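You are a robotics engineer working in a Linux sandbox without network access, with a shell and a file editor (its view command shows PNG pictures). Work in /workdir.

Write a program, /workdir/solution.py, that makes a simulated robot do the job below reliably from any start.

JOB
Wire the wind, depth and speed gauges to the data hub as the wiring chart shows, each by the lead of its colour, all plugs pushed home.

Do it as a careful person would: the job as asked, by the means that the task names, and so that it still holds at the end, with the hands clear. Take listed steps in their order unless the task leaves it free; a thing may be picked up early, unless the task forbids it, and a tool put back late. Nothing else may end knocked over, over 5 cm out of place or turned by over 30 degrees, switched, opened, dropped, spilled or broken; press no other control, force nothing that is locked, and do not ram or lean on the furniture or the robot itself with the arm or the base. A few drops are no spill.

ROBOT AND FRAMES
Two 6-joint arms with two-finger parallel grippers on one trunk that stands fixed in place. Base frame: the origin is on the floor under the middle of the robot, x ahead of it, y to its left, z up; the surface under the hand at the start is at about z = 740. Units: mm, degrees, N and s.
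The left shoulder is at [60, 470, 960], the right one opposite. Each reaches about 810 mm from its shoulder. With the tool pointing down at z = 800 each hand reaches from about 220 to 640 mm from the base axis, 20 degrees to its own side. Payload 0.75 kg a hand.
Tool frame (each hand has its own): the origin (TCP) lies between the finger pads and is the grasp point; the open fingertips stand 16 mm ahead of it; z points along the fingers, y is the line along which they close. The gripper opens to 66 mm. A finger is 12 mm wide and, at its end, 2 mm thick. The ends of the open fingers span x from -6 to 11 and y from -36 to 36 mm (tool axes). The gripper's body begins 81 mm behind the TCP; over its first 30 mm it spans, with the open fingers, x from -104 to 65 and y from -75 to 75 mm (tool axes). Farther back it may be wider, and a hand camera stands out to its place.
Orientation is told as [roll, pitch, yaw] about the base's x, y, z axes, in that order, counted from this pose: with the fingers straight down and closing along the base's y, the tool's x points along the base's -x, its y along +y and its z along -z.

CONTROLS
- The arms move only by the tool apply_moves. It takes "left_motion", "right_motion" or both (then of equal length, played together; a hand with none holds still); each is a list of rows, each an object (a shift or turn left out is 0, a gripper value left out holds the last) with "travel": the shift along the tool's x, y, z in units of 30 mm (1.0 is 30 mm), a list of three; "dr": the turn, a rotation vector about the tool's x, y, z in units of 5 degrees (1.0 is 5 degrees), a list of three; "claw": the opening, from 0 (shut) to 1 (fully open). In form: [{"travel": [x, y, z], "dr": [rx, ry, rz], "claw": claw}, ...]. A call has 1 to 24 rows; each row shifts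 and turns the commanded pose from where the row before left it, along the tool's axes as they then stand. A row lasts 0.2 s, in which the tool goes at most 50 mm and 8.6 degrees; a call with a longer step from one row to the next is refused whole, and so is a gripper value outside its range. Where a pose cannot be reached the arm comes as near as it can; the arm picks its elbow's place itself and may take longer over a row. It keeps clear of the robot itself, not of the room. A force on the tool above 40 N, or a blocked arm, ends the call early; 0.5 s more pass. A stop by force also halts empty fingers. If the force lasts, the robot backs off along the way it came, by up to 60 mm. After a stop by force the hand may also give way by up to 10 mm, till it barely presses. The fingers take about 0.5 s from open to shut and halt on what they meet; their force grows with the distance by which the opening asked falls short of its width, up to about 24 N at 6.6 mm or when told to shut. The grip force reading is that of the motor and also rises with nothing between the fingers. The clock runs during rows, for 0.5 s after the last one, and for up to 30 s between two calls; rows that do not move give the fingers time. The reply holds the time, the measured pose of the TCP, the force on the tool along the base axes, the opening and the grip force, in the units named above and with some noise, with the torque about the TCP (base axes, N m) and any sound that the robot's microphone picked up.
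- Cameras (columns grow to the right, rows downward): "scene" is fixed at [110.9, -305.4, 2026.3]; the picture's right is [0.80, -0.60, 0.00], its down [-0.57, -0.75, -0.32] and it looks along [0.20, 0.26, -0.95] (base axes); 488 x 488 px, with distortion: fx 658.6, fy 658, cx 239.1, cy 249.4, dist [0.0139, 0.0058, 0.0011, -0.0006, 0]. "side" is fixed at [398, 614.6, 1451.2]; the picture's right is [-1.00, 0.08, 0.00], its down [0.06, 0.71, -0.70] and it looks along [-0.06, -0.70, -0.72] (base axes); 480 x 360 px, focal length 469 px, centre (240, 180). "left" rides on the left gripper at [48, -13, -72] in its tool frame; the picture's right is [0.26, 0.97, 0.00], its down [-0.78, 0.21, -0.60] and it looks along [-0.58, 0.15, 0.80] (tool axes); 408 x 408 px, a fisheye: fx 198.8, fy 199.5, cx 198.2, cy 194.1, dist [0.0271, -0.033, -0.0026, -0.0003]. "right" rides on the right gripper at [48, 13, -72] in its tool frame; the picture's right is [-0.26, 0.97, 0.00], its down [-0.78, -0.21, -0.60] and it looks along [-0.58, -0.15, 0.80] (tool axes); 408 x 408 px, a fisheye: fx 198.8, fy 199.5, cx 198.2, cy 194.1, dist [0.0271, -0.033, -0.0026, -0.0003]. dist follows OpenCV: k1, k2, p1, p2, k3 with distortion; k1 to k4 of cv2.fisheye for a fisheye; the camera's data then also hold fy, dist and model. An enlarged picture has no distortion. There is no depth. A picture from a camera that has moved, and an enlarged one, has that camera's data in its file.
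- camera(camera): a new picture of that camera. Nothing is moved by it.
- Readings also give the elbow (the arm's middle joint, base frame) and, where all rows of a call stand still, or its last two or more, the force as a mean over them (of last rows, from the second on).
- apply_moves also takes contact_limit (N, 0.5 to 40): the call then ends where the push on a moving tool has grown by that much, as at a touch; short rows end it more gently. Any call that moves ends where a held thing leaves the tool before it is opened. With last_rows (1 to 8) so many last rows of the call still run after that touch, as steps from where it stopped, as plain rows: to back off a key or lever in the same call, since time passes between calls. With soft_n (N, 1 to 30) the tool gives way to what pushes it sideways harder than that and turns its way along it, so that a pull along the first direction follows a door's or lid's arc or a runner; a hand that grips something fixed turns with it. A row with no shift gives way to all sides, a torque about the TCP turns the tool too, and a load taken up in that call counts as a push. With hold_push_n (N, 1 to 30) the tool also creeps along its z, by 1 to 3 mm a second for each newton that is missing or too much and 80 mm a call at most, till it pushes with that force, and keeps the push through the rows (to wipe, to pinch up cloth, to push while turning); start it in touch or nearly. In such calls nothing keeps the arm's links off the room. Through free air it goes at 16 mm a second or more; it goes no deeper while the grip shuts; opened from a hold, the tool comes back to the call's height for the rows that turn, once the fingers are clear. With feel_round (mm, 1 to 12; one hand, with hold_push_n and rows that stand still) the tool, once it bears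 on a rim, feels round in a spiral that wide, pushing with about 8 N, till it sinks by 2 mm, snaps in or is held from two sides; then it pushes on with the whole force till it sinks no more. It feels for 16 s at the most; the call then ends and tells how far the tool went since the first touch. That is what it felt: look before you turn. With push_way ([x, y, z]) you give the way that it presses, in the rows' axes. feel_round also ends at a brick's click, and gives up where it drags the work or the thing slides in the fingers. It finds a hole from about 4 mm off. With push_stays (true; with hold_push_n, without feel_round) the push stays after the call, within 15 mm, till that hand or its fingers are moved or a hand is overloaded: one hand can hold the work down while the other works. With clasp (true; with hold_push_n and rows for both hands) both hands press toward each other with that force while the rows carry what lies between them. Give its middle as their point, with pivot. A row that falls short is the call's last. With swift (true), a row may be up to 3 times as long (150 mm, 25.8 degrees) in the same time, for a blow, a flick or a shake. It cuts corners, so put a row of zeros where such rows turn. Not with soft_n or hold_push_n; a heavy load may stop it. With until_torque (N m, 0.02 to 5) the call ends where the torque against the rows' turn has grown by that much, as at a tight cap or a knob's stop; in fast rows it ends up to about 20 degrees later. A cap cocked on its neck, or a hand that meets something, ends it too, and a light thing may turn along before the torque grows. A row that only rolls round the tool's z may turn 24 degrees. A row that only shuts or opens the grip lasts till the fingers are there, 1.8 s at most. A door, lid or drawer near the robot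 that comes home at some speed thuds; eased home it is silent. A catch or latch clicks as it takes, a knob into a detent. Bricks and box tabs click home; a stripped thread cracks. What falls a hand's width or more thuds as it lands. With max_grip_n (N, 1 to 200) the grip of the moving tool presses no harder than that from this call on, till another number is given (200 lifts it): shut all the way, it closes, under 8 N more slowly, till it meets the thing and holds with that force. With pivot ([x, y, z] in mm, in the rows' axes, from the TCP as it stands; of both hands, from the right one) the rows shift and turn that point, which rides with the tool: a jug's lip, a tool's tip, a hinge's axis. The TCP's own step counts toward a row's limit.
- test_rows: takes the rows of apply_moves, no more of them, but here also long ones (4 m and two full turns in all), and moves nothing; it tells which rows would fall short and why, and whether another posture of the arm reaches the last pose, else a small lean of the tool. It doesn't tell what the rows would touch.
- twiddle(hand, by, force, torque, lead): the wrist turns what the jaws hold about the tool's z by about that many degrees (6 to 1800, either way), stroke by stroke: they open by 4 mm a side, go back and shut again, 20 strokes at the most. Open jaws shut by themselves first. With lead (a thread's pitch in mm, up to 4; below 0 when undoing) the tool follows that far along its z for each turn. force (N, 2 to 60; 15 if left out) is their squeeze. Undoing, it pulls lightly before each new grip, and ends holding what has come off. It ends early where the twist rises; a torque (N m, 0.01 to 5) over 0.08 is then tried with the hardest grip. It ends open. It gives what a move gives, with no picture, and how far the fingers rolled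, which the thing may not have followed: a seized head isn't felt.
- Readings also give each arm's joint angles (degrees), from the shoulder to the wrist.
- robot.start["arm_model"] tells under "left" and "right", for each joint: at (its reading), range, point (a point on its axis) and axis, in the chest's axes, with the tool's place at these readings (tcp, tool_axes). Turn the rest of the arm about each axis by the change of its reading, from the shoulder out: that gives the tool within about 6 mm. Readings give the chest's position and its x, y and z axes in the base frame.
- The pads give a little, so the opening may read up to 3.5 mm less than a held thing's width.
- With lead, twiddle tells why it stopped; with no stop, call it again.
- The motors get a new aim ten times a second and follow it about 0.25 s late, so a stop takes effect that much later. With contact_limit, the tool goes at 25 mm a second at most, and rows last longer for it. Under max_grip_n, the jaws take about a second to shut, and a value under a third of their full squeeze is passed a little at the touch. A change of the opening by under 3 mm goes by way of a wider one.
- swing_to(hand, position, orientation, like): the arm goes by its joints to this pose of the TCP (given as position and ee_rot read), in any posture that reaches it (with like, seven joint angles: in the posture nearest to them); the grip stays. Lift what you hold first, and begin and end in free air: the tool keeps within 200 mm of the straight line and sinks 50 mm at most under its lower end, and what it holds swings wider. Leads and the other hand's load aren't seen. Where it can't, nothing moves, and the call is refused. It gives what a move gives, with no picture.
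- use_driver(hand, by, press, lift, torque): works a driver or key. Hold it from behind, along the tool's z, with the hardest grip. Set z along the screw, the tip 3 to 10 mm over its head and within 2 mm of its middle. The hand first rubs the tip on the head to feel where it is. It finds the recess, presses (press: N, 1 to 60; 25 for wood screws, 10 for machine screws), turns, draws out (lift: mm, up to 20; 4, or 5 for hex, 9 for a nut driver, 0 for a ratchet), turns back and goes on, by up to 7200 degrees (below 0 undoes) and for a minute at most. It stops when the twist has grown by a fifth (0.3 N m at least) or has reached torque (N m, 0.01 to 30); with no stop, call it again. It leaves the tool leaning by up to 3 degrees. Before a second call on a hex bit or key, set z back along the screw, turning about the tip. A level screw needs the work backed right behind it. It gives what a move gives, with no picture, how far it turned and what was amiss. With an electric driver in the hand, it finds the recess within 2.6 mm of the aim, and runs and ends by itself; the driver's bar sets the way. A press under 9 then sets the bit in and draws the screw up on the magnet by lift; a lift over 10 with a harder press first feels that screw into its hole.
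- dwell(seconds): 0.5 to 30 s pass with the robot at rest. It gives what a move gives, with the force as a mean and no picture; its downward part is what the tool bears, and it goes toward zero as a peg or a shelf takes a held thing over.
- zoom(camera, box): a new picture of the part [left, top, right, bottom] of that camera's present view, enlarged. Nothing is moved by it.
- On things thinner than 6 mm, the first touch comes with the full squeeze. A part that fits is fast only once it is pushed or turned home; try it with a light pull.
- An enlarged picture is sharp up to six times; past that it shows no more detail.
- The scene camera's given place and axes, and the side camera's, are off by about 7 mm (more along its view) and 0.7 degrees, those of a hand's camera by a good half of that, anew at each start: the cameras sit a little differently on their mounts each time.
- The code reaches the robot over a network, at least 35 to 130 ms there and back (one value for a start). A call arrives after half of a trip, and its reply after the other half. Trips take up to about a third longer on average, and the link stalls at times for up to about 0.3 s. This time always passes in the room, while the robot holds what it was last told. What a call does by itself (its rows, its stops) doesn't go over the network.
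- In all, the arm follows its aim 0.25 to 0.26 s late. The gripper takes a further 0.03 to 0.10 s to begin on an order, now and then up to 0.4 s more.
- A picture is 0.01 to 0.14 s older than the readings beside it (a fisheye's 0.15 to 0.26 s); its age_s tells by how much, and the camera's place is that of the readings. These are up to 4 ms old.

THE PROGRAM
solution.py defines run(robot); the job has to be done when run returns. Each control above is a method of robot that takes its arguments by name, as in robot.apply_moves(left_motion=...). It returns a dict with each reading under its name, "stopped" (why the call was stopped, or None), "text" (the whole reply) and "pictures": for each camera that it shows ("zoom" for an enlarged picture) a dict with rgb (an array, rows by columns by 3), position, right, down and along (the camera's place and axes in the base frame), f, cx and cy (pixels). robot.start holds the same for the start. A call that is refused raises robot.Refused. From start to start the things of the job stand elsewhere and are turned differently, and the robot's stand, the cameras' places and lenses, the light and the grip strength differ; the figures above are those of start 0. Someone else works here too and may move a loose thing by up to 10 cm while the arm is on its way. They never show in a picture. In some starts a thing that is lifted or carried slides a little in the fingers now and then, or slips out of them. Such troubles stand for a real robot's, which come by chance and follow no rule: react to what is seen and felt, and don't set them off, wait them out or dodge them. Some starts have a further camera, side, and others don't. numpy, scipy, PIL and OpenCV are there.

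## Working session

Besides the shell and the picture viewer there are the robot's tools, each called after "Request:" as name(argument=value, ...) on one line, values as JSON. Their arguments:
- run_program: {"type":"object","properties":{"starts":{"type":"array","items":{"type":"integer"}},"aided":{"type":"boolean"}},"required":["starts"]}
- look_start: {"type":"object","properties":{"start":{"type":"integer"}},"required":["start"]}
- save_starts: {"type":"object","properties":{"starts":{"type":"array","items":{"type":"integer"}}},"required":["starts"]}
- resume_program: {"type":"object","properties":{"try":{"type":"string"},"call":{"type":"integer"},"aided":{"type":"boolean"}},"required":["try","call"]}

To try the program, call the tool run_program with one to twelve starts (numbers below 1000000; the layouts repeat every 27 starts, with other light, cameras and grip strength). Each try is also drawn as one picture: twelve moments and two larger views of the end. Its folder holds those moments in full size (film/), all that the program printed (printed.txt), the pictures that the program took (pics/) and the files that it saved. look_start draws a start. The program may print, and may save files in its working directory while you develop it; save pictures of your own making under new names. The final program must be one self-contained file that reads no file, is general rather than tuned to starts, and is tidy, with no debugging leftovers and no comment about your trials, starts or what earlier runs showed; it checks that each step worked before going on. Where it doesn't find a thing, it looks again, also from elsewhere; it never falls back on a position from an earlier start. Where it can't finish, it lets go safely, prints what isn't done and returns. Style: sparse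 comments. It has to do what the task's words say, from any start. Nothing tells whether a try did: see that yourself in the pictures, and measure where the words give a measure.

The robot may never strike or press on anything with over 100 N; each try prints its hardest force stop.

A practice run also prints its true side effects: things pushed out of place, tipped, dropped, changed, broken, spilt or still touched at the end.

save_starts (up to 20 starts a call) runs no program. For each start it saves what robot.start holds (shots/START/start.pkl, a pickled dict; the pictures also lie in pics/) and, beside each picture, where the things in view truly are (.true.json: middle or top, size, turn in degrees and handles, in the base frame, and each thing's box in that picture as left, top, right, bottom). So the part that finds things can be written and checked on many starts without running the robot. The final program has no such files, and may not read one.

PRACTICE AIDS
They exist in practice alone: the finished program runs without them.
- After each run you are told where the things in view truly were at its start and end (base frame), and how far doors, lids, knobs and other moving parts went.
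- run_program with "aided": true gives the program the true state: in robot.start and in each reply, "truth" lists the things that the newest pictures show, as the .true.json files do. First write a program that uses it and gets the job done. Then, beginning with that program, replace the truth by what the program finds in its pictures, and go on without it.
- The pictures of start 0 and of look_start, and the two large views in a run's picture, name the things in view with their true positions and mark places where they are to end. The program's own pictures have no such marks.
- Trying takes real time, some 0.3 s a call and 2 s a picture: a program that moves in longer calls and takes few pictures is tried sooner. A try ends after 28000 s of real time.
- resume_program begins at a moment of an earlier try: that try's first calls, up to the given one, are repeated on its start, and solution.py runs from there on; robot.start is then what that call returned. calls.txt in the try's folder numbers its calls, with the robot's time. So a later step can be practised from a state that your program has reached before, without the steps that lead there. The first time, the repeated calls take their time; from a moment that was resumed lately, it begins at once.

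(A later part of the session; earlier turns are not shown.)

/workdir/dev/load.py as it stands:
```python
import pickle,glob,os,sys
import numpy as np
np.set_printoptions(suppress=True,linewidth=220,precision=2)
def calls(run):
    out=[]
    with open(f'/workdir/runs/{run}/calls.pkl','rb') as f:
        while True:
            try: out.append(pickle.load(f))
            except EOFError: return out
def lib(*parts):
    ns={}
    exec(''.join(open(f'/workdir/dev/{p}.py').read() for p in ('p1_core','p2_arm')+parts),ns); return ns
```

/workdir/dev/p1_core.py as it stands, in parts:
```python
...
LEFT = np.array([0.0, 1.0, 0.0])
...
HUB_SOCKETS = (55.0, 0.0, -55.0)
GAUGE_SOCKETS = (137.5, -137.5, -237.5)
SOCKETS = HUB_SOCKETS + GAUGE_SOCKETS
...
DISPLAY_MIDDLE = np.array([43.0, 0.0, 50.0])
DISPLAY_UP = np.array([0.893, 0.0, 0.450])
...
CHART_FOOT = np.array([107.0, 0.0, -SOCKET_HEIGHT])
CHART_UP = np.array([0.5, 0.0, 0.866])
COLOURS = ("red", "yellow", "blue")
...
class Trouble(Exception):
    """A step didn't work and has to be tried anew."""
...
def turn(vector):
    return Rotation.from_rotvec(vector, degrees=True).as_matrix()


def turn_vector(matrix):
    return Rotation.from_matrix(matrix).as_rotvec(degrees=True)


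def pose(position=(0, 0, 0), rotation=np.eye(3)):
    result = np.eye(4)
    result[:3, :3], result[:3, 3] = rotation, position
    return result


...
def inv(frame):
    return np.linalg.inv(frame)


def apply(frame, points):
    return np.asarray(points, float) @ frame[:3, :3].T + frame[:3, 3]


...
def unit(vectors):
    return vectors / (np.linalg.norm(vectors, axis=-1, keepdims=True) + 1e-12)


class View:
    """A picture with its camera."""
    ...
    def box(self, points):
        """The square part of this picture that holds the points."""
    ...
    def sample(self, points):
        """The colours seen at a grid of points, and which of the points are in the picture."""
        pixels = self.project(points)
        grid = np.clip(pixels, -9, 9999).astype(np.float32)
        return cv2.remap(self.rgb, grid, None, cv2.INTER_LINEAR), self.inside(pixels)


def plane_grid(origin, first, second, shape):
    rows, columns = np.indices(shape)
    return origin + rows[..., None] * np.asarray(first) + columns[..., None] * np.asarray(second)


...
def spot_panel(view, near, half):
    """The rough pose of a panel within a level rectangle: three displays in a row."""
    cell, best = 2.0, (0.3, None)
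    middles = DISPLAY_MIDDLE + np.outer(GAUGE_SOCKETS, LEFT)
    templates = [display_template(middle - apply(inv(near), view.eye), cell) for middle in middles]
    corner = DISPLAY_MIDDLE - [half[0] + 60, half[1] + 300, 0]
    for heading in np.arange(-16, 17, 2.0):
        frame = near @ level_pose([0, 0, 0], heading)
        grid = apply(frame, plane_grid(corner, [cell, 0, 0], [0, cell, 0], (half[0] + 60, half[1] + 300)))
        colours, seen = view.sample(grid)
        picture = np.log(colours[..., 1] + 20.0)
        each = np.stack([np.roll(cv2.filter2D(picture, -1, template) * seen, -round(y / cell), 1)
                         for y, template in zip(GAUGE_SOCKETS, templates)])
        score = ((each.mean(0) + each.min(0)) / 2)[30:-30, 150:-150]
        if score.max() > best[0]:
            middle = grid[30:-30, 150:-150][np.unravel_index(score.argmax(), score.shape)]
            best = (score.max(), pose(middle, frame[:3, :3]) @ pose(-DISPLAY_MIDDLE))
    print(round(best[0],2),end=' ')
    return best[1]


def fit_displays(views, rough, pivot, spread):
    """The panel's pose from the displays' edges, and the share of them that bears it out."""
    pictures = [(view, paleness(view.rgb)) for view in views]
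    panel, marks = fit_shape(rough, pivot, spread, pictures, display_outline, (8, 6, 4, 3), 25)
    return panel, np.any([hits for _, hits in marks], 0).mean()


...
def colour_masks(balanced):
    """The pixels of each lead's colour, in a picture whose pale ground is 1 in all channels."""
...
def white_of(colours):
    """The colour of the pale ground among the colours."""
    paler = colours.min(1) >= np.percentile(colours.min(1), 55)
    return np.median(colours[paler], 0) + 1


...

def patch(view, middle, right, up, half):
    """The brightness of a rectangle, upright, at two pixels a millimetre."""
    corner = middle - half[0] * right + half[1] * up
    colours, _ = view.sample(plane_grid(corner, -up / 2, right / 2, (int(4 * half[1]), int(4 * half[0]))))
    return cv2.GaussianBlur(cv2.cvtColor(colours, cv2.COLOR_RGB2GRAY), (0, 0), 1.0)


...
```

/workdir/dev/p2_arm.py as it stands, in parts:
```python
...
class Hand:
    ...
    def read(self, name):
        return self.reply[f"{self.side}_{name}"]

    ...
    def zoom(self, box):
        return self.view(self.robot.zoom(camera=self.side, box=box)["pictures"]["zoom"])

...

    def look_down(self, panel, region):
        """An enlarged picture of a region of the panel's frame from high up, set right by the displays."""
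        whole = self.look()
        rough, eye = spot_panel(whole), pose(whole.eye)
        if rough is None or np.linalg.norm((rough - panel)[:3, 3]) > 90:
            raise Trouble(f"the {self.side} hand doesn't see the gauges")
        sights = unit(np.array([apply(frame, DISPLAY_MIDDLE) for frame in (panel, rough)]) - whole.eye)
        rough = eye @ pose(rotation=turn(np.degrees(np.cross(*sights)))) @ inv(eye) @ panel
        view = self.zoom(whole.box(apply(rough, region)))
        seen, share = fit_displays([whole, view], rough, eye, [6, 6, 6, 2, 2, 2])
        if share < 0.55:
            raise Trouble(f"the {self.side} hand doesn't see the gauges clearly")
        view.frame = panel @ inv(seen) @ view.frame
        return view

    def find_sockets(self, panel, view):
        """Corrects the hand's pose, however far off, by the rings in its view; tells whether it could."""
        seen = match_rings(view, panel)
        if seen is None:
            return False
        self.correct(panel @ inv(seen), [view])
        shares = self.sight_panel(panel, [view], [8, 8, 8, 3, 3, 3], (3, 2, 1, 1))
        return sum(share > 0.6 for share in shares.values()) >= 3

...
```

View /workdir/tmp/a.png

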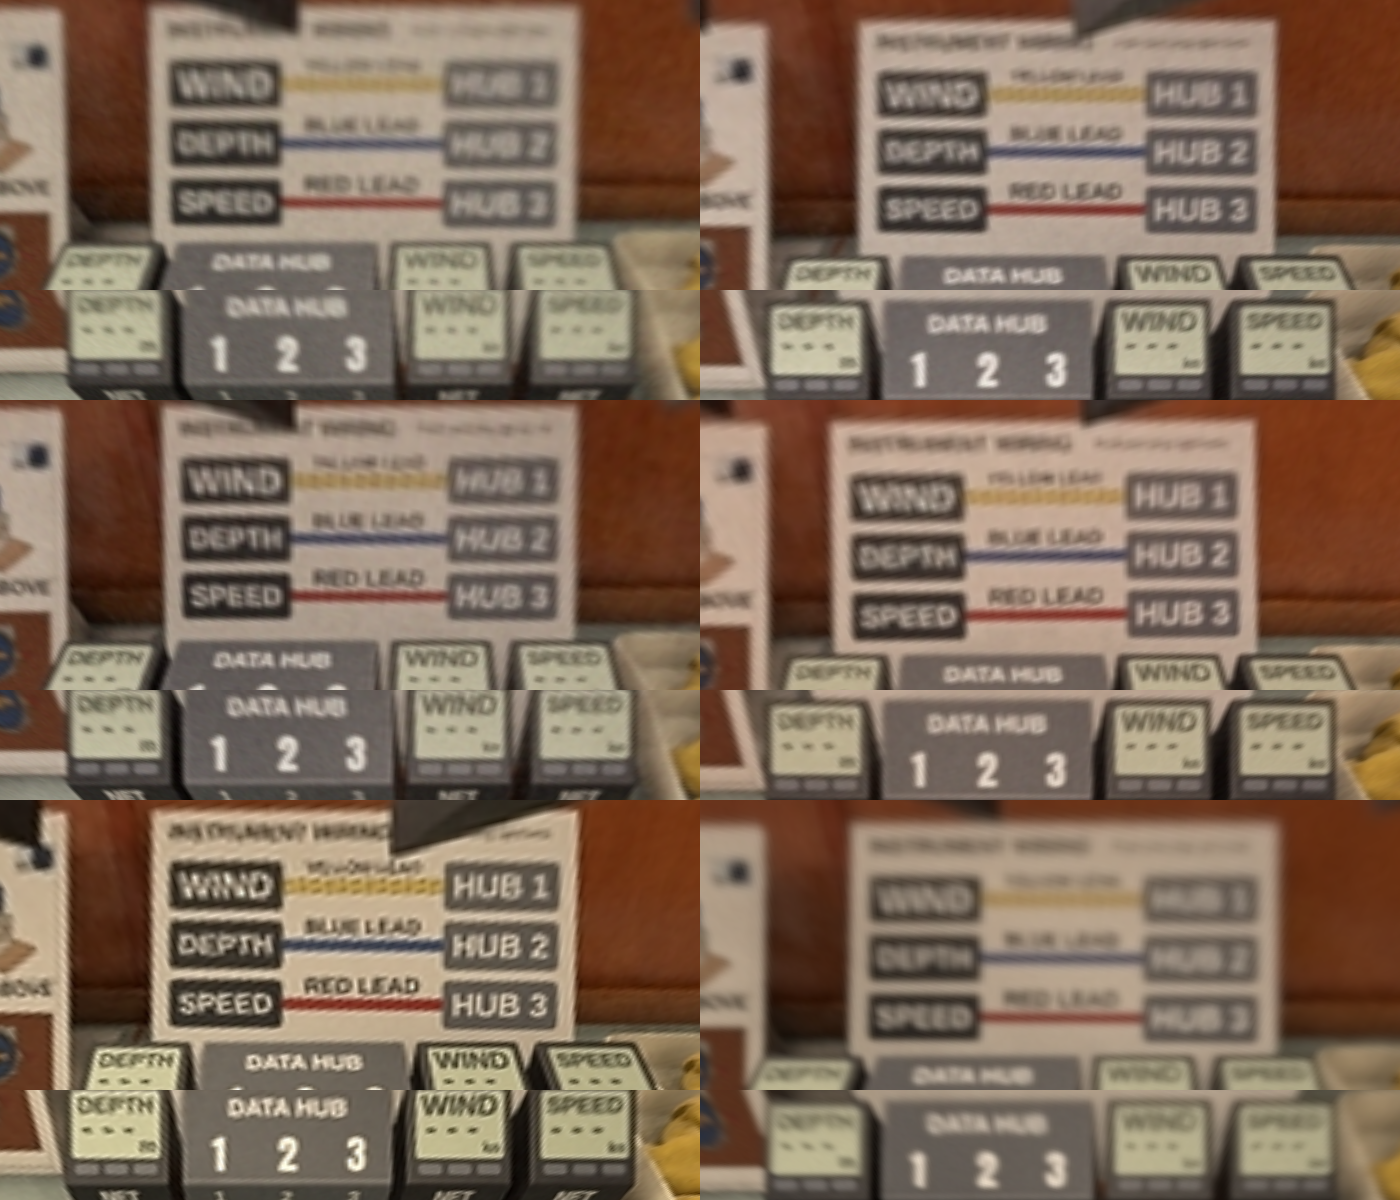

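```bash
cd /workdir; python3 - <<'E'
p='dev/p1_core.py'; s=open(p).read()
def rep(a,b,new):
    global s
    s=s[:s.index(a)]+new+(s[s.index(b):] if b else '')
def sub(a,b):
    global s
    assert s.count(a)==1,(s.count(a),a)
    s=s.replace(a,b)
sub("    print(round(best[0],2),end=' ')\n","")
sub("cell, best = 2.0, (0.3, None)","cell, best = 2.0, (0.2, None)")
rep('def patch(',None,'''def patch(view, frame, half, cell=0.5):
    """The brightness of a rectangle in a frame's x-y plane."""
    shape = (round(2 * half[1] / cell), round(2 * half[0] / cell))
    colours, _ = view.sample(apply(frame, plane_grid([-half[0], half[1], 0], [0, -cell, 0], [cell, 0, 0], shape)))
    return np.float32(colours[..., 1])


def sheet(middle, right, up):
    """The frame of a flat label."""
    normal = unit(np.cross(right, up))
    return pose(middle, np.stack([right, np.cross(normal, right), normal], 1))


def chart_lines(view, panel):
    """For each colour, the frames of the left and the right end of its line on the chart."""
    grid = apply(panel, plane_grid(CHART_FOOT + 330 * CHART_UP + 300 * LEFT, -CHART_UP, -LEFT, (290, 700)))
    colours, _ = view.sample(grid)
    lines = {}
    for colour, mask in colour_masks((colours / white_of(colours[60:230, 280:420].reshape(-1, 3))) ** 1.5).items():
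        bar = cv2.blur(np.float32(mask), (101, 7))
        bar -= np.maximum(np.roll(bar, 17, 0), np.roll(bar, -17, 0))
        parts = cv2.connectedComponents(cv2.dilate(np.uint8(mask), np.ones((3, 7))))[1]
        line = grid[mask & (parts == parts.flat[(bar * mask).argmax()])]
        if bar.max() < 0.5 or not 120 < np.ptp(line[:, 1]) < 190:
            raise Trouble(f"the {colour} line on the chart isn't to be seen")
        middle = line.mean(0)
        right = np.linalg.svd(line - middle, full_matrices=False)[2][0]
        right *= -np.sign(right[1])
        ends = np.percentile((line - middle) @ right, [0.5, 99.5])
        lines[colour] = [sheet(middle + end * right, right, panel[:3, :3] @ CHART_UP) for end in ends]
    return lines


def word_match(word, label, widths, heights):
    """How well a word, enlarged by one of these factors each way, shows in a label."""
    return max(cv2.matchTemplate(label, cv2.resize(word, None, fx=width, fy=height), cv2.TM_CCOEFF_NORMED).max()
               for width in widths for height in heights)


def read_wiring(panel_view, chart_view, panel):
    """Which colour each socket takes, by likening the chart's labels to the writing over the sockets."""
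    matches = {}
    for colour, (start, end) in chart_lines(chart_view, panel).items():
        name = patch(chart_view, start @ pose([-54, 0, 0]), (58, 24))
        number = patch(chart_view, end @ pose([91, 0, 0]), (19, 24))
        for y in SOCKETS:
            top = panel @ sheet(DISPLAY_MIDDLE + y * LEFT, -LEFT, DISPLAY_UP)
            if y in GAUGE_SOCKETS:
                title = -patch(panel_view, top @ pose([0, 17, 0]), (32, 8.5))
                matches[y, colour] = word_match(title, name, np.arange(1.35, 1.65, 0.04), (1.4, 1.55, 1.7))
            else:
                digit = patch(panel_view, top @ pose([0, -23, 0]), (10, 17))
                matches[y, colour] = word_match(digit, number, (1.0, 1.15, 1.3), (0.85, 0.95, 1.05))
    wiring = {}
    for sockets in (GAUGE_SOCKETS, HUB_SOCKETS):
        readings = sorted((np.mean([matches[pair] for pair in zip(sockets, order)]), order)
                          for order in permutations(COLOURS))
        (second, _), (best, order) = readings[-2:]
        print(round(best,2),round(best-second,2),end='; ')
        if best < 0.5 or best - second < 0.04:
            raise Trouble("the chart's labels aren't clear")
        wiring.update(zip(sockets, order))
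    return wiring
''')
open(p,'w').write(s)

p='dev/p2_arm.py'; s=open(p).read()
rep('    def look_down(','    def find_sockets(','''    def look_down(self, panel, region):
        """Enlarged pictures of the gauges and of a region of their frame, set right by the displays."""
        first = self.zoom(self.box(apply(panel, GAUGE_ROW)))
        rough, eye = spot_panel(first, panel, (70, 70)), pose(first.eye)
        if rough is None:
            raise Trouble(f"the {self.side} hand doesn't see the gauges")
        sights = unit(np.array([apply(frame, DISPLAY_MIDDLE - 50 * LEFT) for frame in (panel, rough)]) - first.eye)
        rough = eye @ pose(rotation=turn(np.degrees(np.cross(*sights)))) @ inv(eye) @ pose(panel[:3, 3], panel[:3, :3])
        views = [first, self.zoom(self.box(apply(rough, region)))]
        seen, share = fit_displays(views, rough, eye, [6, 6, 6, 2, 2, 2])
        if share < 0.7:
            raise Trouble(f"the {self.side} hand doesn't see the gauges clearly")
        for view in views:
            view.frame = panel @ inv(seen) @ view.frame
        return views

'''.replace("pose(panel[:3, 3], panel[:3, :3])","panel"))
open(p,'w').write(s)
E
cat > tmp/q8.py <<'E'
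import sys; sys.path.insert(0,'dev')
from load import *
import glob,time
L=lib('p3_job'); globals().update(L)
W={55.0: "yellow", -137.5: "yellow", 0.0: "blue", 137.5: "blue", -55.0: "red", -237.5: "red"}
for f in sorted(glob.glob('runs/024*/dbg/*chart.pkl')):
    d,P=pickle.load(open(f,'rb')); v=View.__new__(View); v.__dict__=d
    rough=spot_panel(v,P,(60,60)); eye=pose(v.eye)
    sights = unit(np.array([apply(frame, DISPLAY_MIDDLE - 50 * LEFT) for frame in (P, rough)]) - v.eye)
    rough = eye @ pose(rotation=turn(np.degrees(np.cross(*sights)))) @ inv(eye) @ P
    seen,sh=fit_displays([v],rough,eye,[6,6,6,2,2,2]); v.frame=P@inv(seen)@v.frame
    print(f[5:18],round(v.focal[0]),v.rgb.shape,round(sh,2),(seen-P)[:3,3].round(1),turn_vector(seen[:3,:3]@P[:3,:3].T).round(1),end=' ')
    try: print(read_wiring(v,v,P)==W)
    except Trouble as e: print(e)
E
python3 tmp/q8.py
```

```text
024_start113/ 95 (408, 408, 3) 0.61 [-0.8  0.4  0.6] [-0.1  0.1 -0.2] 0.69 0.02; the chart's labels aren't clear
024_start117/ 95 (408, 408, 3) 1.0 [-1.6  0.7  0.6] [ 0.  -0.4 -0.1] 0.9 0.1; 0.95 0.04; True
024_start117/ 95 (408, 408, 3) 0.99 [12.1  0.3  5.1] [-0.2 -1.7 -0.3] 0.88 0.12; 0.9 0.03; the chart's labels aren't clear
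024_start220/ 95 (408, 408, 3) 1.0 [-1.7  0.8  0.6] [-0.1 -0.3 -0.2] 0.89 0.11; 0.95 0.04; True
024_start248/ 95 (408, 408, 3) 1.0 [10.5 -0.3  5.8] [ 0.3 -1.5  0.4] 0.89 0.19; 0.92 0.07; True
024_start248/ 95 (408, 408, 3) 0.85 [-0.5  0.7 -0.3] [-0.1 -0.3 -0.2] the blue line on the chart isn't to be seen
```

```bash
cd /workdir; ls; ls dev dev/v15 runs | head -120; wc -l dev/*.py; cat dev/p1_core.py
```

```text
dbg
dev
pics
runs
shots
solution.py
start0
tmp
dev:
ba.py
ba2.py
base.py
brief.sh
build.py
e1.py
e2.py
e3.py
e4.py
e5.py
fake.py
geo.py
kin.py
load.py
old_p3.py
p1_core.py
p2_arm.py
p3_job.py
plot.py
plugfit.py
sheet.py
short.py
v15
view.py
wrap.py
wrap2.py
x1.py
x2.py

dev/v15:
p1_core.py
p2_arm.py
p3_job.py
wrap.py
wrap2.py

runs:
003_start0
004_start0
005_start0
006_start0
007_start0
007_start1
007_start2
007_start3
008_start0
009_start0
010_start0
011_start0
012_start0
013_start0
014_start0
014_start5
014_start8
015_start0
015_start1
015_start11
015_start2
015_start6
015_start9
024_start113
024_start117
024_start126
024_start14
024_start220
024_start248
    95 dev/ba.py
    60 dev/ba2.py
    54 dev/base.py
     4 dev/build.py
    35 dev/e1.py
    20 dev/e2.py
    26 dev/e3.py
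    14 dev/e4.py
    20 dev/e5.py
    34 dev/fake.py
    35 dev/geo.py
    31 dev/kin.py
    12 dev/load.py
   322 dev/old_p3.py
   581 dev/p1_core.py
   257 dev/p2_arm.py
   597 dev/p3_job.py
    13 dev/plot.py
    65 dev/plugfit.py
    13 dev/sheet.py
    16 dev/short.py
     7 dev/view.py
    53 dev/wrap.py
    70 dev/wrap2.py
    92 dev/x1.py
    35 dev/x2.py
  2561 total
"""Wires the wind, depth and speed gauges to the data hub as the wiring chart shows.

Lengths are in mm and angles in degrees; a pose is a 4 x 4 matrix. The world frame is the base
frame as the scene camera sees it. Each hand ties its readings to it by looking at the sockets.
"""
from collections import namedtuple
from contextlib import suppress
from itertools import permutations

import cv2
import numpy as np
from scipy.ndimage import gaussian_filter1d, map_coordinates
from scipy.spatial.transform import Rotation

TABLE_Z = 740.0
LEFT = np.array([0.0, 1.0, 0.0])
UP = np.array([0.0, 0.0, 1.0])
TOOL_DOWN = np.diag([-1.0, 1.0, -1.0])
FINGERTIP = np.array([4.0, 0.0, 15.5])
FULL_OPENING = 66.0
APPROACH_OPENING = 28.0
TRUNK_CLEARANCE = 240.0
JOINT_PLAY = np.array([0.11, 0.72, 0.26, 0.0, 0.15, 0.0])
JOINT_GRAIN = 0.03
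JOINT_STIFFNESS = np.array([36.0, 80.0, 70.0, 27.0, 40.0, 15.0])

# Panel frame: origin in the hub's middle socket, x into the socket, z up.
SOCKET_HEIGHT = 42.0
HUB_SOCKETS = (55.0, 0.0, -55.0)
GAUGE_SOCKETS = (137.5, -137.5, -237.5)
SOCKETS = HUB_SOCKETS + GAUGE_SOCKETS
RING_OUTER, RING_INNER = 9.85, 6.44
DISPLAY_MIDDLE = np.array([43.0, 0.0, 50.0])
DISPLAY_UP = np.array([0.893, 0.0, 0.450])
DISPLAY_HALF = (35.3, 27.1)
CHART_FOOT = np.array([107.0, 0.0, -SOCKET_HEIGHT])
CHART_UP = np.array([0.5, 0.0, 0.866])
COLOURS = ("red", "yellow", "blue")

# Plug frame: origin in the middle of the body's front face, x along the pin.
PIN_LENGTH = 10.0
PLUG_MIDDLE = np.array([-17.0, 0.0, 0.0])
PLUG_HALF = 8.0
BODY_PROFILE = ((0.0, 7.9, 4.0), (-30.4, 8.0, 4.0), (-34.8, 4.95, 3.2))
SLEEVE_PROFILE = ((-34.8, 4.2, 2.0), (-45.0, 2.95, 2.0))
SLEEVE_END = np.array([-45.0, 0.0, 0.0])
PLUG_FACETS = 20
CABLE_LENGTH = 360.0
CABLE_HALF = 2.0
CABLE_STEP = 5.0


class Trouble(Exception):
    """A step didn't work and has to be tried anew."""


# ---------------------------------------------------------------- geometry

def turn(vector):
    return Rotation.from_rotvec(vector, degrees=True).as_matrix()


def turn_vector(matrix):
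    return Rotation.from_matrix(matrix).as_rotvec(degrees=True)


def pose(position=(0, 0, 0), rotation=np.eye(3)):
    result = np.eye(4)
    result[:3, :3], result[:3, 3] = rotation, position
    return result


def level_pose(position, heading):
    return pose(position, turn([0, 0, heading]))


def heading_of(frame):
    return np.degrees(np.arctan2(frame[1, 0], frame[0, 0]))


def wrap(angle):
    return (angle + 180) % 360 - 180


def inv(frame):
    return np.linalg.inv(frame)


def apply(frame, points):
    return np.asarray(points, float) @ frame[:3, :3].T + frame[:3, 3]


def raised(frame, height):
    return pose(height * UP) @ frame


def unit(vectors):
    return vectors / (np.linalg.norm(vectors, axis=-1, keepdims=True) + 1e-12)


class View:
    """A picture with its camera."""

    def __init__(self, data, correction=np.eye(4)):
        self.rgb = np.asarray(data["rgb"])
        axes = Rotation.from_matrix(np.array([data["right"], data["down"], data["along"]], float).T)
        self.frame = correction @ pose(data["position"], axes.as_matrix())
        self.focal = np.array([data["f"], data.get("fy", data["f"])], float)
        self.centre = np.array([data["cx"], data["cy"]], float) - 0.5
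        self.dist = np.array(data.get("dist", np.zeros(5)), float)
        self.fisheye = data.get("model") == "fisheye"

    @property
    def eye(self):
        return self.frame[:3, 3]

    def project(self, points):
        x, y, z = np.moveaxis((np.asarray(points, float) - self.eye) @ self.frame[:3, :3], -1, 0)
        k = self.dist
        if self.fisheye:
            radius = np.hypot(x, y) + 1e-9
            angle = np.minimum(np.arctan2(radius, z), 1.5)
            scale = angle * np.polyval([k[3], k[2], k[1], k[0], 1], angle ** 2) / radius
            u, v = x * scale, y * scale
        else:
            x, y = x / np.maximum(z, 1e-3), y / np.maximum(z, 1e-3)
            r2 = np.minimum(x * x + y * y, 4.0)
            scale = np.polyval([k[4], k[1], k[0], 1], r2)
            u = x * scale + 2 * k[2] * x * y + k[3] * (r2 + 2 * x * x)
            v = y * scale + 2 * k[3] * x * y + k[2] * (r2 + 2 * y * y)
        return np.stack([u, v], -1) * self.focal + self.centre

    def ray(self, pixel):
        """The direction of a pixel of an enlarged picture."""
        return unit(self.frame[:3, :3] @ np.append((pixel - self.centre) / self.focal, 1))

    def inside(self, pixels, margin=1.0):
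        size = np.array(self.rgb.shape[1::-1])
        return np.all((pixels >= margin) & (pixels <= size - 1 - margin), axis=-1)

    def box(self, points):
        """The square part of this picture that holds the points."""
        pixels = self.project(points)
        size = np.array(self.rgb.shape[1::-1])
        low, high = np.clip(pixels.min(0), 0, size), np.clip(pixels.max(0), 0, size)
        side = np.clip((high - low).max(), size.min() / 6, size.min())
        corner = np.clip((low + high - side) / 2, 0, size - side)
        return [int(v) for v in np.concatenate([corner, corner + side])]

    def sample(self, points):
        """The colours seen at a grid of points, and which of the points are in the picture."""
        pixels = self.project(points)
        grid = np.clip(pixels, -9, 9999).astype(np.float32)
        return cv2.remap(self.rgb, grid, None, cv2.INTER_LINEAR), self.inside(pixels)


def plane_grid(origin, first, second, shape):
    rows, columns = np.indices(shape)
    return origin + rows[..., None] * np.asarray(first) + columns[..., None] * np.asarray(second)


def cube(middle, half):
    return np.asarray(middle) + (np.indices((2, 2, 2)).reshape(3, -1).T * 2 - 1) * half


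# ---------------------------------------------------------------- fitting shapes to edges

def find_edges(signal, pixels, normals, reach, least_step):
    """The steepest rise of the signal along each normal, within reach (pixels)."""
    steps = np.linspace(-1, 1, 33)
    lines = pixels[:, None] + normals[:, None] * (reach[:, None] * steps)[..., None]
    values = map_coordinates(signal, [lines[..., 1], lines[..., 0]], order=1, mode="nearest")
    slope = gaussian_filter1d(values, 1.6, axis=1, order=1)
    best = (slope * (1 - 0.3 * steps ** 2))[:, 1:-1].argmax(1) + 1
    row = np.arange(len(pixels))
    before, peak, after = (slope[row, best + k] for k in (-1, 0, 1))
    shift = np.clip(0.5 * (before - after) / (before - 2 * peak + after - 1e-9), -1, 1)
    rise = values[row, np.minimum(best + 8, 32)] - values[row, np.maximum(best - 8, 0)]
    good = (rise > least_step) & (best > 1) & (best < 31)
    return pixels + normals * ((best + shift - 16) / 16 * reach)[:, None], good


def fit_shape(frame, pivot, spread, pictures, outline, reaches, least_step):
    """Moves a shape until its outline lies on the pictures' edges.

    pivot is the frame in which the correction is reckoned, and spread its expected size (shifts,
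    then turns). pictures holds pairs of a view and its signal. outline(view, frame) gives points
    of the shape and, in the picture, the normals toward their bright side. Returns the new frame
    and, for each picture, the points and whether they lie on an edge.
    """
    spread = np.asarray(spread, float)
    local = inv(pivot) @ frame

    def moved(x):
        return pivot @ pose(x[:3] * spread[:3], turn(x[3:] * spread[3:])) @ local

    def misses(x):
        now = moved(x)
        return np.concatenate([((view.project(apply(now, points)) - found) * normals).sum(1) / noise
                               for view, points, normals, found, _, noise in edges])

    x = np.zeros(6)
    for reach in reaches:
        edges = []
        for view, signal in pictures:
            points, normals = outline(view, moved(x))
            places = apply(moved(x), points)
            pixels = view.project(places)
            scale = view.focal[0] / np.linalg.norm(places - view.eye, axis=1)
            found, good = find_edges(signal, pixels, normals, np.maximum(reach * scale, 2.5), least_step)
            good &= view.inside(pixels, 3)
            edges.append((view, points, normals, found, good, np.maximum(0.3 * reach * scale, 0.6)))
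        usable = np.concatenate([edge[4] for edge in edges])
        for _ in range(4):
            miss = misses(x)
            slopes = np.stack([(misses(x + 1e-3 * e) - miss) / 1e-3 for e in np.eye(6)], 1)
            weighted = slopes.T * (0.5 * usable / (1 + miss ** 2) ** 2)
            x = x - np.linalg.solve(weighted @ slopes + np.eye(6), weighted @ miss + x)
    hits = usable & (np.abs(misses(x)) < 1.3)
    parts = np.split(hits, np.cumsum([len(edge[1]) for edge in edges])[:-1])
    return moved(x), [(edge[1], part) for edge, part in zip(edges, parts)]


# ---------------------------------------------------------------- the panel

def panel_marks():
    """Points on the edges of the socket rings and the displays, with the way to the bright side."""
    angles = np.linspace(0, 2 * np.pi, 32, endpoint=False)
    radial = np.stack([0 * angles, np.cos(angles), np.sin(angles)], 1)
    along = np.linspace(-0.8, 0.8, 12)[:, None]
    points, ways = [], []
    for y in SOCKETS:
        points += [y * LEFT + RING_OUTER * radial, y * LEFT + RING_INNER * radial]
        ways += [-radial, radial]
    wide, high = DISPLAY_HALF[0] * LEFT, DISPLAY_HALF[1] * DISPLAY_UP
    for y in GAUGE_SOCKETS:
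        for out, side in ((wide, high), (-wide, high), (high, wide), (-high, wide)):
            points.append(DISPLAY_MIDDLE + y * LEFT + out + along * side)
            ways.append(np.tile(-unit(out), (len(along), 1)))
    points, ways = np.vstack(points), np.vstack(ways)
    faces = np.where(points[:, :1] > 1, np.cross(DISPLAY_UP, LEFT), [1.0, 0.0, 0.0])
    return points, ways, np.cross(faces, ways)


def panel_outline(view, frame):
    points, ways, tangents = panel_marks()
    pixels = view.project(apply(frame, points))
    normals = unit(view.project(apply(frame, points + 0.1 * tangents)) - pixels)[:, ::-1] * [1, -1]
    across = view.project(apply(frame, points + 0.1 * ways)) - pixels
    return points, normals * np.sign((normals * across).sum(1))[:, None]


def display_outline(view, frame):
    points, normals = panel_outline(view, frame)
    return points[points[:, 0] > 1], normals[points[:, 0] > 1]


def paleness(rgb):
    return cv2.GaussianBlur(rgb.min(2).astype(np.float32), (0, 0), 0.6)


def ring_shares(marks):
    """For each socket, the largest share of its ring's edge that one picture confirmed."""
    return {y: max(hits[np.linalg.norm(points - [0, y, 0], axis=1) < 11].mean() for points, hits in marks)
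            for y in SOCKETS}


def display_template(sight, cell):
    """How a display shows on the level plane through its middle: bright, in a dark frame."""
    spots = plane_grid([-40 * cell, -40 * cell, 0], [cell, 0, 0], [0, cell, 0], (81, 81))
    normal = np.cross(DISPLAY_UP, LEFT)
    spots -= np.multiply.outer(spots @ normal / (sight @ normal), sight)
    beyond = np.maximum(np.abs(spots @ LEFT) - DISPLAY_HALF[0], np.abs(spots @ DISPLAY_UP) - DISPLAY_HALF[1])
    inside, around = (beyond > -10) & (beyond < -1), (beyond > 1) & (beyond < 5.5)
    return inside / inside.sum() - around / around.sum()


def spot_panel(view, near, half):
    """The rough pose of a panel within a level rectangle: three displays in a row."""
    cell, best = 2.0, (0.2, None)
    middles = DISPLAY_MIDDLE + np.outer(GAUGE_SOCKETS, LEFT)
    templates = [display_template(middle - apply(inv(near), view.eye), cell) for middle in middles]
    corner = DISPLAY_MIDDLE - [half[0] + 60, half[1] + 300, 0]
    for heading in np.arange(-16, 17, 2.0):
        frame = near @ level_pose([0, 0, 0], heading)
        grid = apply(frame, plane_grid(corner, [cell, 0, 0], [0, cell, 0], (half[0] + 60, half[1] + 300)))
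        colours, seen = view.sample(grid)
        picture = np.log(colours[..., 1] + 20.0)
        each = np.stack([np.roll(cv2.filter2D(picture, -1, template) * seen, -round(y / cell), 1)
                         for y, template in zip(GAUGE_SOCKETS, templates)])
        score = ((each.mean(0) + each.min(0)) / 2)[30:-30, 150:-150]
        if score.max() > best[0]:
            middle = grid[30:-30, 150:-150][np.unravel_index(score.argmax(), score.shape)]
            best = (score.max(), pose(middle, frame[:3, :3]) @ pose(-DISPLAY_MIDDLE))
    return best[1]


def fit_displays(views, rough, pivot, spread):
    """The panel's pose from the displays' edges, and the share of them that bears it out."""
    pictures = [(view, paleness(view.rgb)) for view in views]
    panel, marks = fit_shape(rough, pivot, spread, pictures, display_outline, (8, 6, 4, 3), 25)
    return panel, np.any([hits for _, hits in marks], 0).mean()


def spot_rings(view, panel):
    """Where rings show on the panel's front plane, as (y, z) in the panel's frame."""
    cell = 0.7
    grid = plane_grid([0, -320, -55], [0, 0, cell], [0, cell, 0], (158, 770))
    colours, seen = view.sample(apply(panel, grid))
    picture = np.log(paleness(colours) + 25)
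    radius = np.hypot(*(np.indices((39, 39)) - 19)) * cell
    score = np.full(picture.shape, -1.0, np.float32)
    for scale in (0.82, 0.9, 1.0, 1.1, 1.2):
        ring = (radius > RING_INNER * scale) & (radius < RING_OUTER * scale)
        template = cv2.GaussianBlur(ring.astype(np.float32), (0, 0), 1.2)
        match = cv2.matchTemplate(picture, template, cv2.TM_CCOEFF_NORMED)
        score[19:-19, 19:-19] = np.maximum(score[19:-19, 19:-19], match)
    peaks = (score == cv2.dilate(score, np.ones((21, 21)))) & (score > 0.5) & seen
    return grid[peaks][:, 1:]


def match_rings(view, panel):
    """The panel's rough pose in a hand's picture, from the spacing of the rings in it."""
    spots, sockets = spot_rings(view, panel), np.array(SOCKETS)
    eye = apply(inv(panel), view.eye)
    seen = unit(np.insert(spots, 0, 0, axis=1) - eye)
    spread = np.array([15, 15, 10, 4, 4, 4.0])
    pivot = pose(view.eye, panel[:3, :3])

    def sight_lines(x):
        places = np.outer(sockets, LEFT) - eye
        return unit(places @ turn(x[3:] * spread[3:]).T + x[:3] * spread[:3])

    best = (np.inf, None)
    for spot in range(len(spots)):
        for socket in np.flatnonzero(np.abs(sockets - spots[spot, 0]) < 60):
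            x, pairs = np.zeros(6), np.array([[socket], [spot]])
            for gate in (0.07, 0.04, 0.02, 0.012):
                for _ in range(2):
                    lines = sight_lines(x)[pairs[0]]
                    miss = (lines - seen[pairs[1]]).ravel() / 0.004
                    slopes = np.stack([(sight_lines(x + 1e-3 * e)[pairs[0]] - lines).ravel() / 4e-6
                                       for e in np.eye(6)], 1)
                    x = x - np.linalg.solve(slopes.T @ slopes + np.eye(6), slopes.T @ miss + x)
                gaps = np.linalg.norm(sight_lines(x)[:, None] - seen, axis=2)
                near = np.flatnonzero(gaps.min(1) < gate)
                pairs = np.array([near, gaps.argmin(1)[near]])
            cost = x @ x - 10 * len(near)
            if len(near) >= 3 and cost < best[0]:
                best = (cost, pivot @ pose(x[:3] * spread[:3], turn(x[3:] * spread[3:])) @ inv(pivot) @ panel)
    return best[1]


# ---------------------------------------------------------------- plugs

def solid(profile):
    angles = np.arange(PLUG_FACETS) * 2 * np.pi / PLUG_FACETS
    circle = np.stack([np.cos(angles), np.sin(angles)], 1).round(9)
    return np.vstack([np.insert(half * np.sign(circle) * np.abs(circle) ** (2 / squareness), 0, x, axis=1)
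                      for x, half, squareness in profile])


BODY, SLEEVE = solid(BODY_PROFILE), solid(SLEEVE_PROFILE)


def tint(rgb, colour):
    """How strongly each pixel shows a lead's colour."""
    red, green, blue = np.moveaxis(rgb.astype(np.float32), -1, 0)
    return {"red": red - (green + blue) / 2, "yellow": (red + green) / 2 - blue, "blue": blue - red}[colour]


def colour_masks(balanced):
    """The pixels of each lead's colour, in a picture whose pale ground is 1 in all channels."""
    hue, saturation, value = np.moveaxis(cv2.cvtColor(np.float32(balanced), cv2.COLOR_RGB2HSV), -1, 0)
    lit = value > 0.22
    return {"red": lit & (saturation > 0.42) & (np.abs(wrap(hue - 355)) < 17),
            "yellow": lit & (saturation > 0.33) & (np.abs(hue - 46) < 15),
            "blue": lit & (saturation > 0.30) & (np.abs(hue - 222) < 22)}


def plug_outline(view, frame):
    """The body's outline, and the black sleeve's where the body lies behind it."""
    hulls = []
    for corners in (BODY, SLEEVE):
        pixels = view.project(apply(frame, corners)).astype(np.float32)
        order = cv2.convexHull(pixels, returnPoints=False)[:, 0]
        hulls.append((corners[order], pixels[order]))
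    millimetre = view.focal[0] / np.linalg.norm(frame[:3, 3] - view.eye)
    from_behind = apply(inv(frame), view.eye)[0] < SLEEVE[0, 0]
    points, normals = [], []
    for (corners, pixels), (_, other), sign in zip(hulls, hulls[::-1], (1, -1)):
        for a, b, start, end in zip(corners, np.roll(corners, -1, 0), pixels, np.roll(pixels, -1, 0)):
            normal = unit(end - start)[::-1] * [1, -1]
            normal *= sign * np.sign((pixels.mean(0) - start) @ normal)
            count = round(np.linalg.norm(end - start) / millimetre / 0.6)
            for t in (np.arange(count) + 0.5) / max(count, 1):
                depth = cv2.pointPolygonTest(other, tuple(map(float, start + t * (end - start))), True)
                shown = sign > 0 or (from_behind and max(a[0], b[0]) > SLEEVE[0, 0] - 1)
                if shown and -sign * depth > 0.8 * millimetre:
                    points.append(a + t * (b - a))
                    normals.append(normal)
    return np.array(points), np.array(normals)


def fit_plug(view, colour, frame, spread, reaches):
    """A plug's pose in an enlarged picture, and the share of its outline that bears it out."""
    signal = cv2.GaussianBlur(tint(view.rgb, colour), (0, 0), 0.8)
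    pivot = frame @ pose([-20, 0, 0])
    frame, marks = fit_shape(frame, pivot, spread, [(view, signal)], plug_outline, reaches, 10)
    return frame, marks[0][1].mean()


def white_of(colours):
    """The colour of the pale ground among the colours."""
    paler = colours.min(1) >= np.percentile(colours.min(1), 55)
    return np.median(colours[paler], 0) + 1


class TopView:
    """A level rectangle of the counter as the views show it, seen from straight above."""
    CELL = 1.25
    COUNTER_CAST = np.array([1.0, 0.98, 1.06])

    def __init__(self, views, frame, half):
        self.frame = frame
        shape = tuple(int(2 * h / self.CELL) for h in half)
        self.grid = apply(frame, plane_grid([-half[0], -half[1], 0], [self.CELL, 0, 0], [0, self.CELL, 0], shape))
        self.eyes = np.array([view.eye for view in views])
        pictures, seen = map(np.array, zip(*(view.sample(self.grid) for view in views)))
        if not seen.any(axis=(1, 2)).all():
            raise Trouble("the counter isn't in the picture")
        self.source = np.argmax([unit(self.grid - view.eye) @ view.frame[:3, 2] for view in views] + seen, 0)
        self.whites = [white_of(picture[part]) * self.COUNTER_CAST for picture, part in zip(pictures, seen)]
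        self.rgb = np.choose(self.source[..., None], [picture / white for picture, white in zip(pictures, self.whites)])
        self.masks = colour_masks(self.rgb)
        self.dark = np.float32(np.clip(2.2 - 4.0 * self.rgb.max(2), 0, 1) * seen.any(0))

    def cells(self, points):
        return np.round((points - self.grid[0, 0]) @ self.frame[:3, :2] / self.CELL).astype(np.int32)

    def at(self, picture, points):
        """A picture's values at points of the rectangle."""
        return picture[tuple(np.moveaxis(np.clip(self.cells(points), 0, np.array(picture.shape[:2]) - 1), -1, 0))]

    def beneath(self, point):
        """Where a point above the rectangle shows in it."""
        eye = self.eyes[self.at(self.source, point)]
        return eye + (point - eye) * (self.frame[2, 3] - eye[2]) / (point[2] - eye[2])

    def others(self, colour):
        return np.any([mask for name, mask in self.masks.items() if name != colour], 0)

    def front_edge(self):
        """Where the counter ends toward the robot, along the rectangle's x."""
        rows = np.median(self.rgb[:, self.rgb.shape[1] // 5:-self.rgb.shape[1] // 5], 1) * self.COUNTER_CAST
        foreign = (rows.max(1) > 1.25 * rows.min(1)) | (rows.mean(1) < 0.5)
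        last = np.flatnonzero(np.append(True, foreign[:len(foreign) // 2]))[-1]
        return (last - len(rows) / 2) * self.CELL

    def follow(self, colour, plug):
        """Poses along a plug's cable, as far as it shows, each heading back toward the plug."""
        own = cv2.GaussianBlur(np.float32(self.masks[colour]), (0, 0), 1.0)
        shown = own + 0.3 * self.others(colour)
        ahead = np.outer([-3, -6, -9, -12, -16], [1, 0, 0])
        bends = np.arange(-48, 49, 6)
        here = level_pose(self.beneath(apply(plug, SLEEVE_END)), heading_of(plug))
        path = []
        while len(path) * CABLE_STEP < CABLE_LENGTH:
            options = [here @ level_pose([0, 0, 0], bend) for bend in bends]
            scores = [self.at(shown, apply(option, ahead)).mean() for option in options] - 0.002 * np.abs(bends)
            if scores.max() < 0.08:
                break
            here = options[scores.argmax()] @ pose([-CABLE_STEP, 0, 0])
            path.append(here)
        while path and self.at(own, path[-1][:3, 3]) < 0.2:
            path.pop()
        return path

    def stamp(self, corners, heading, eye):
        """The outline of a part of a plug, as an eye sees it in its share of the rectangle."""
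        share = self.grid[::8, ::8][self.source[::8, ::8] == eye]
        sight = (share.mean(0) - self.eyes[eye]) @ self.frame[:3, :3]
        points = (corners - PLUG_MIDDLE) @ turn([0, 0, heading]).T
        flat = (points[:, :2] - points[:, 2:] * sight[:2] / sight[2])[:, ::-1] / self.CELL + 32
        picture = np.zeros((65, 65), np.uint8)
        cv2.fillConvexPoly(picture, cv2.convexHull((flat * 16).astype(np.int32)), 1, shift=4)
        return np.float32(picture)

    def likeness(self, mask, heading, eye):
        """How much each place looks like a plug with this heading: body, black sleeve and cable."""
        sleeve, body, cable = (self.stamp(corners, heading, eye) for corners in
                               (SLEEVE * [1, 0.7, 0.7], BODY, cube([-51, 0, -1], [3, 1, 1])))
        rim = cv2.dilate(body, np.ones((9, 9))) - cv2.dilate(body, np.ones((3, 3)))
        body = np.float32(body > sleeve)
        shape = cv2.filter2D(mask, -1, body / body.sum() - rim / rim.sum(), borderType=cv2.BORDER_REPLICATE)
        tail = cv2.filter2D(self.dark * (1 - mask), -1, sleeve / sleeve.sum())
        lead = cv2.filter2D(cv2.dilate(mask, np.ones((5, 5))), -1, cable / cable.sum())
        return shape * (0.6 + 0.25 * tail + 0.15 * lead) * (self.source == eye)

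    def plugs(self, colour):
        """Plugs of a colour as (score, pose), the best first."""
        mask = np.float32(self.masks[colour])
        headings = np.arange(0, 360, 7.5)
        scores = [sum(self.likeness(mask, heading, eye) for eye in np.unique(self.source[::8, ::8]))
                  for heading in headings]
        best, way = np.max(scores, 0), np.argmax(scores, 0)
        found = []
        while best.max() > 0.35 and len(found) < 8:
            at = np.unravel_index(best.argmax(), best.shape)
            plug = level_pose(self.grid[at], heading_of(self.frame) + headings[way[at]]) @ pose(-PLUG_MIDDLE)
            found.append((float(best[at]), plug))
            offset = np.abs(apply(inv(plug), self.grid) - PLUG_MIDDLE)
            best[(offset[..., 0] < 30) & (offset[..., 1] < 13)] = 0
        return found


# ---------------------------------------------------------------- the chart

def patch(view, frame, half, cell=0.5):
    """The brightness of a rectangle in a frame's x-y plane."""
    shape = (round(2 * half[1] / cell), round(2 * half[0] / cell))
    colours, _ = view.sample(apply(frame, plane_grid([-half[0], half[1], 0], [0, -cell, 0], [cell, 0, 0], shape)))
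    return np.float32(colours[..., 1])


def sheet(middle, right, up):
    """The frame of a flat label."""
    normal = unit(np.cross(right, up))
    return pose(middle, np.stack([right, np.cross(normal, right), normal], 1))


def chart_lines(view, panel):
    """For each colour, the frames of the left and the right end of its line on the chart."""
    grid = apply(panel, plane_grid(CHART_FOOT + 330 * CHART_UP + 300 * LEFT, -CHART_UP, -LEFT, (290, 700)))
    colours, _ = view.sample(grid)
    lines = {}
    for colour, mask in colour_masks((colours / white_of(colours[60:230, 280:420].reshape(-1, 3))) ** 1.5).items():
        bar = cv2.blur(np.float32(mask), (101, 7))
        bar -= np.maximum(np.roll(bar, 17, 0), np.roll(bar, -17, 0))
        parts = cv2.connectedComponents(cv2.dilate(np.uint8(mask), np.ones((3, 7))))[1]
        line = grid[mask & (parts == parts.flat[(bar * mask).argmax()])]
        if bar.max() < 0.5 or not 120 < np.ptp(line[:, 1]) < 190:
            raise Trouble(f"the {colour} line on the chart isn't to be seen")
        middle = line.mean(0)
        right = np.linalg.svd(line - middle, full_matrices=False)[2][0]
        right *= -np.sign(right[1])
        ends = np.percentile((line - middle) @ right, [0.5, 99.5])
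        lines[colour] = [sheet(middle + end * right, right, panel[:3, :3] @ CHART_UP) for end in ends]
    return lines


def word_match(word, label, widths, heights):
    """How well a word, enlarged by one of these factors each way, shows in a label."""
    return max(cv2.matchTemplate(label, cv2.resize(word, None, fx=width, fy=height), cv2.TM_CCOEFF_NORMED).max()
               for width in widths for height in heights)


def read_wiring(panel_view, chart_view, panel):
    """Which colour each socket takes, by likening the chart's labels to the writing over the sockets."""
    matches = {}
    for colour, (start, end) in chart_lines(chart_view, panel).items():
        name = patch(chart_view, start @ pose([-54, 0, 0]), (58, 24))
        number = patch(chart_view, end @ pose([91, 0, 0]), (19, 24))
        for y in SOCKETS:
            top = panel @ sheet(DISPLAY_MIDDLE + y * LEFT, -LEFT, DISPLAY_UP)
            if y in GAUGE_SOCKETS:
                title = -patch(panel_view, top @ pose([0, 17, 0]), (32, 8.5))
                matches[y, colour] = word_match(title, name, np.arange(1.35, 1.65, 0.04), (1.4, 1.55, 1.7))
            else:
                digit = patch(panel_view, top @ pose([0, -23, 0]), (10, 17))
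                matches[y, colour] = word_match(digit, number, (1.0, 1.15, 1.3), (0.85, 0.95, 1.05))
    wiring = {}
    for sockets in (GAUGE_SOCKETS, HUB_SOCKETS):
        readings = sorted((np.mean([matches[pair] for pair in zip(sockets, order)]), order)
                          for order in permutations(COLOURS))
        (second, _), (best, order) = readings[-2:]
        print(round(best,2),round(best-second,2),end='; ')
        if best < 0.5 or best - second < 0.04:
            raise Trouble("the chart's labels aren't clear")
        wiring.update(zip(sockets, order))
    return wiring
```

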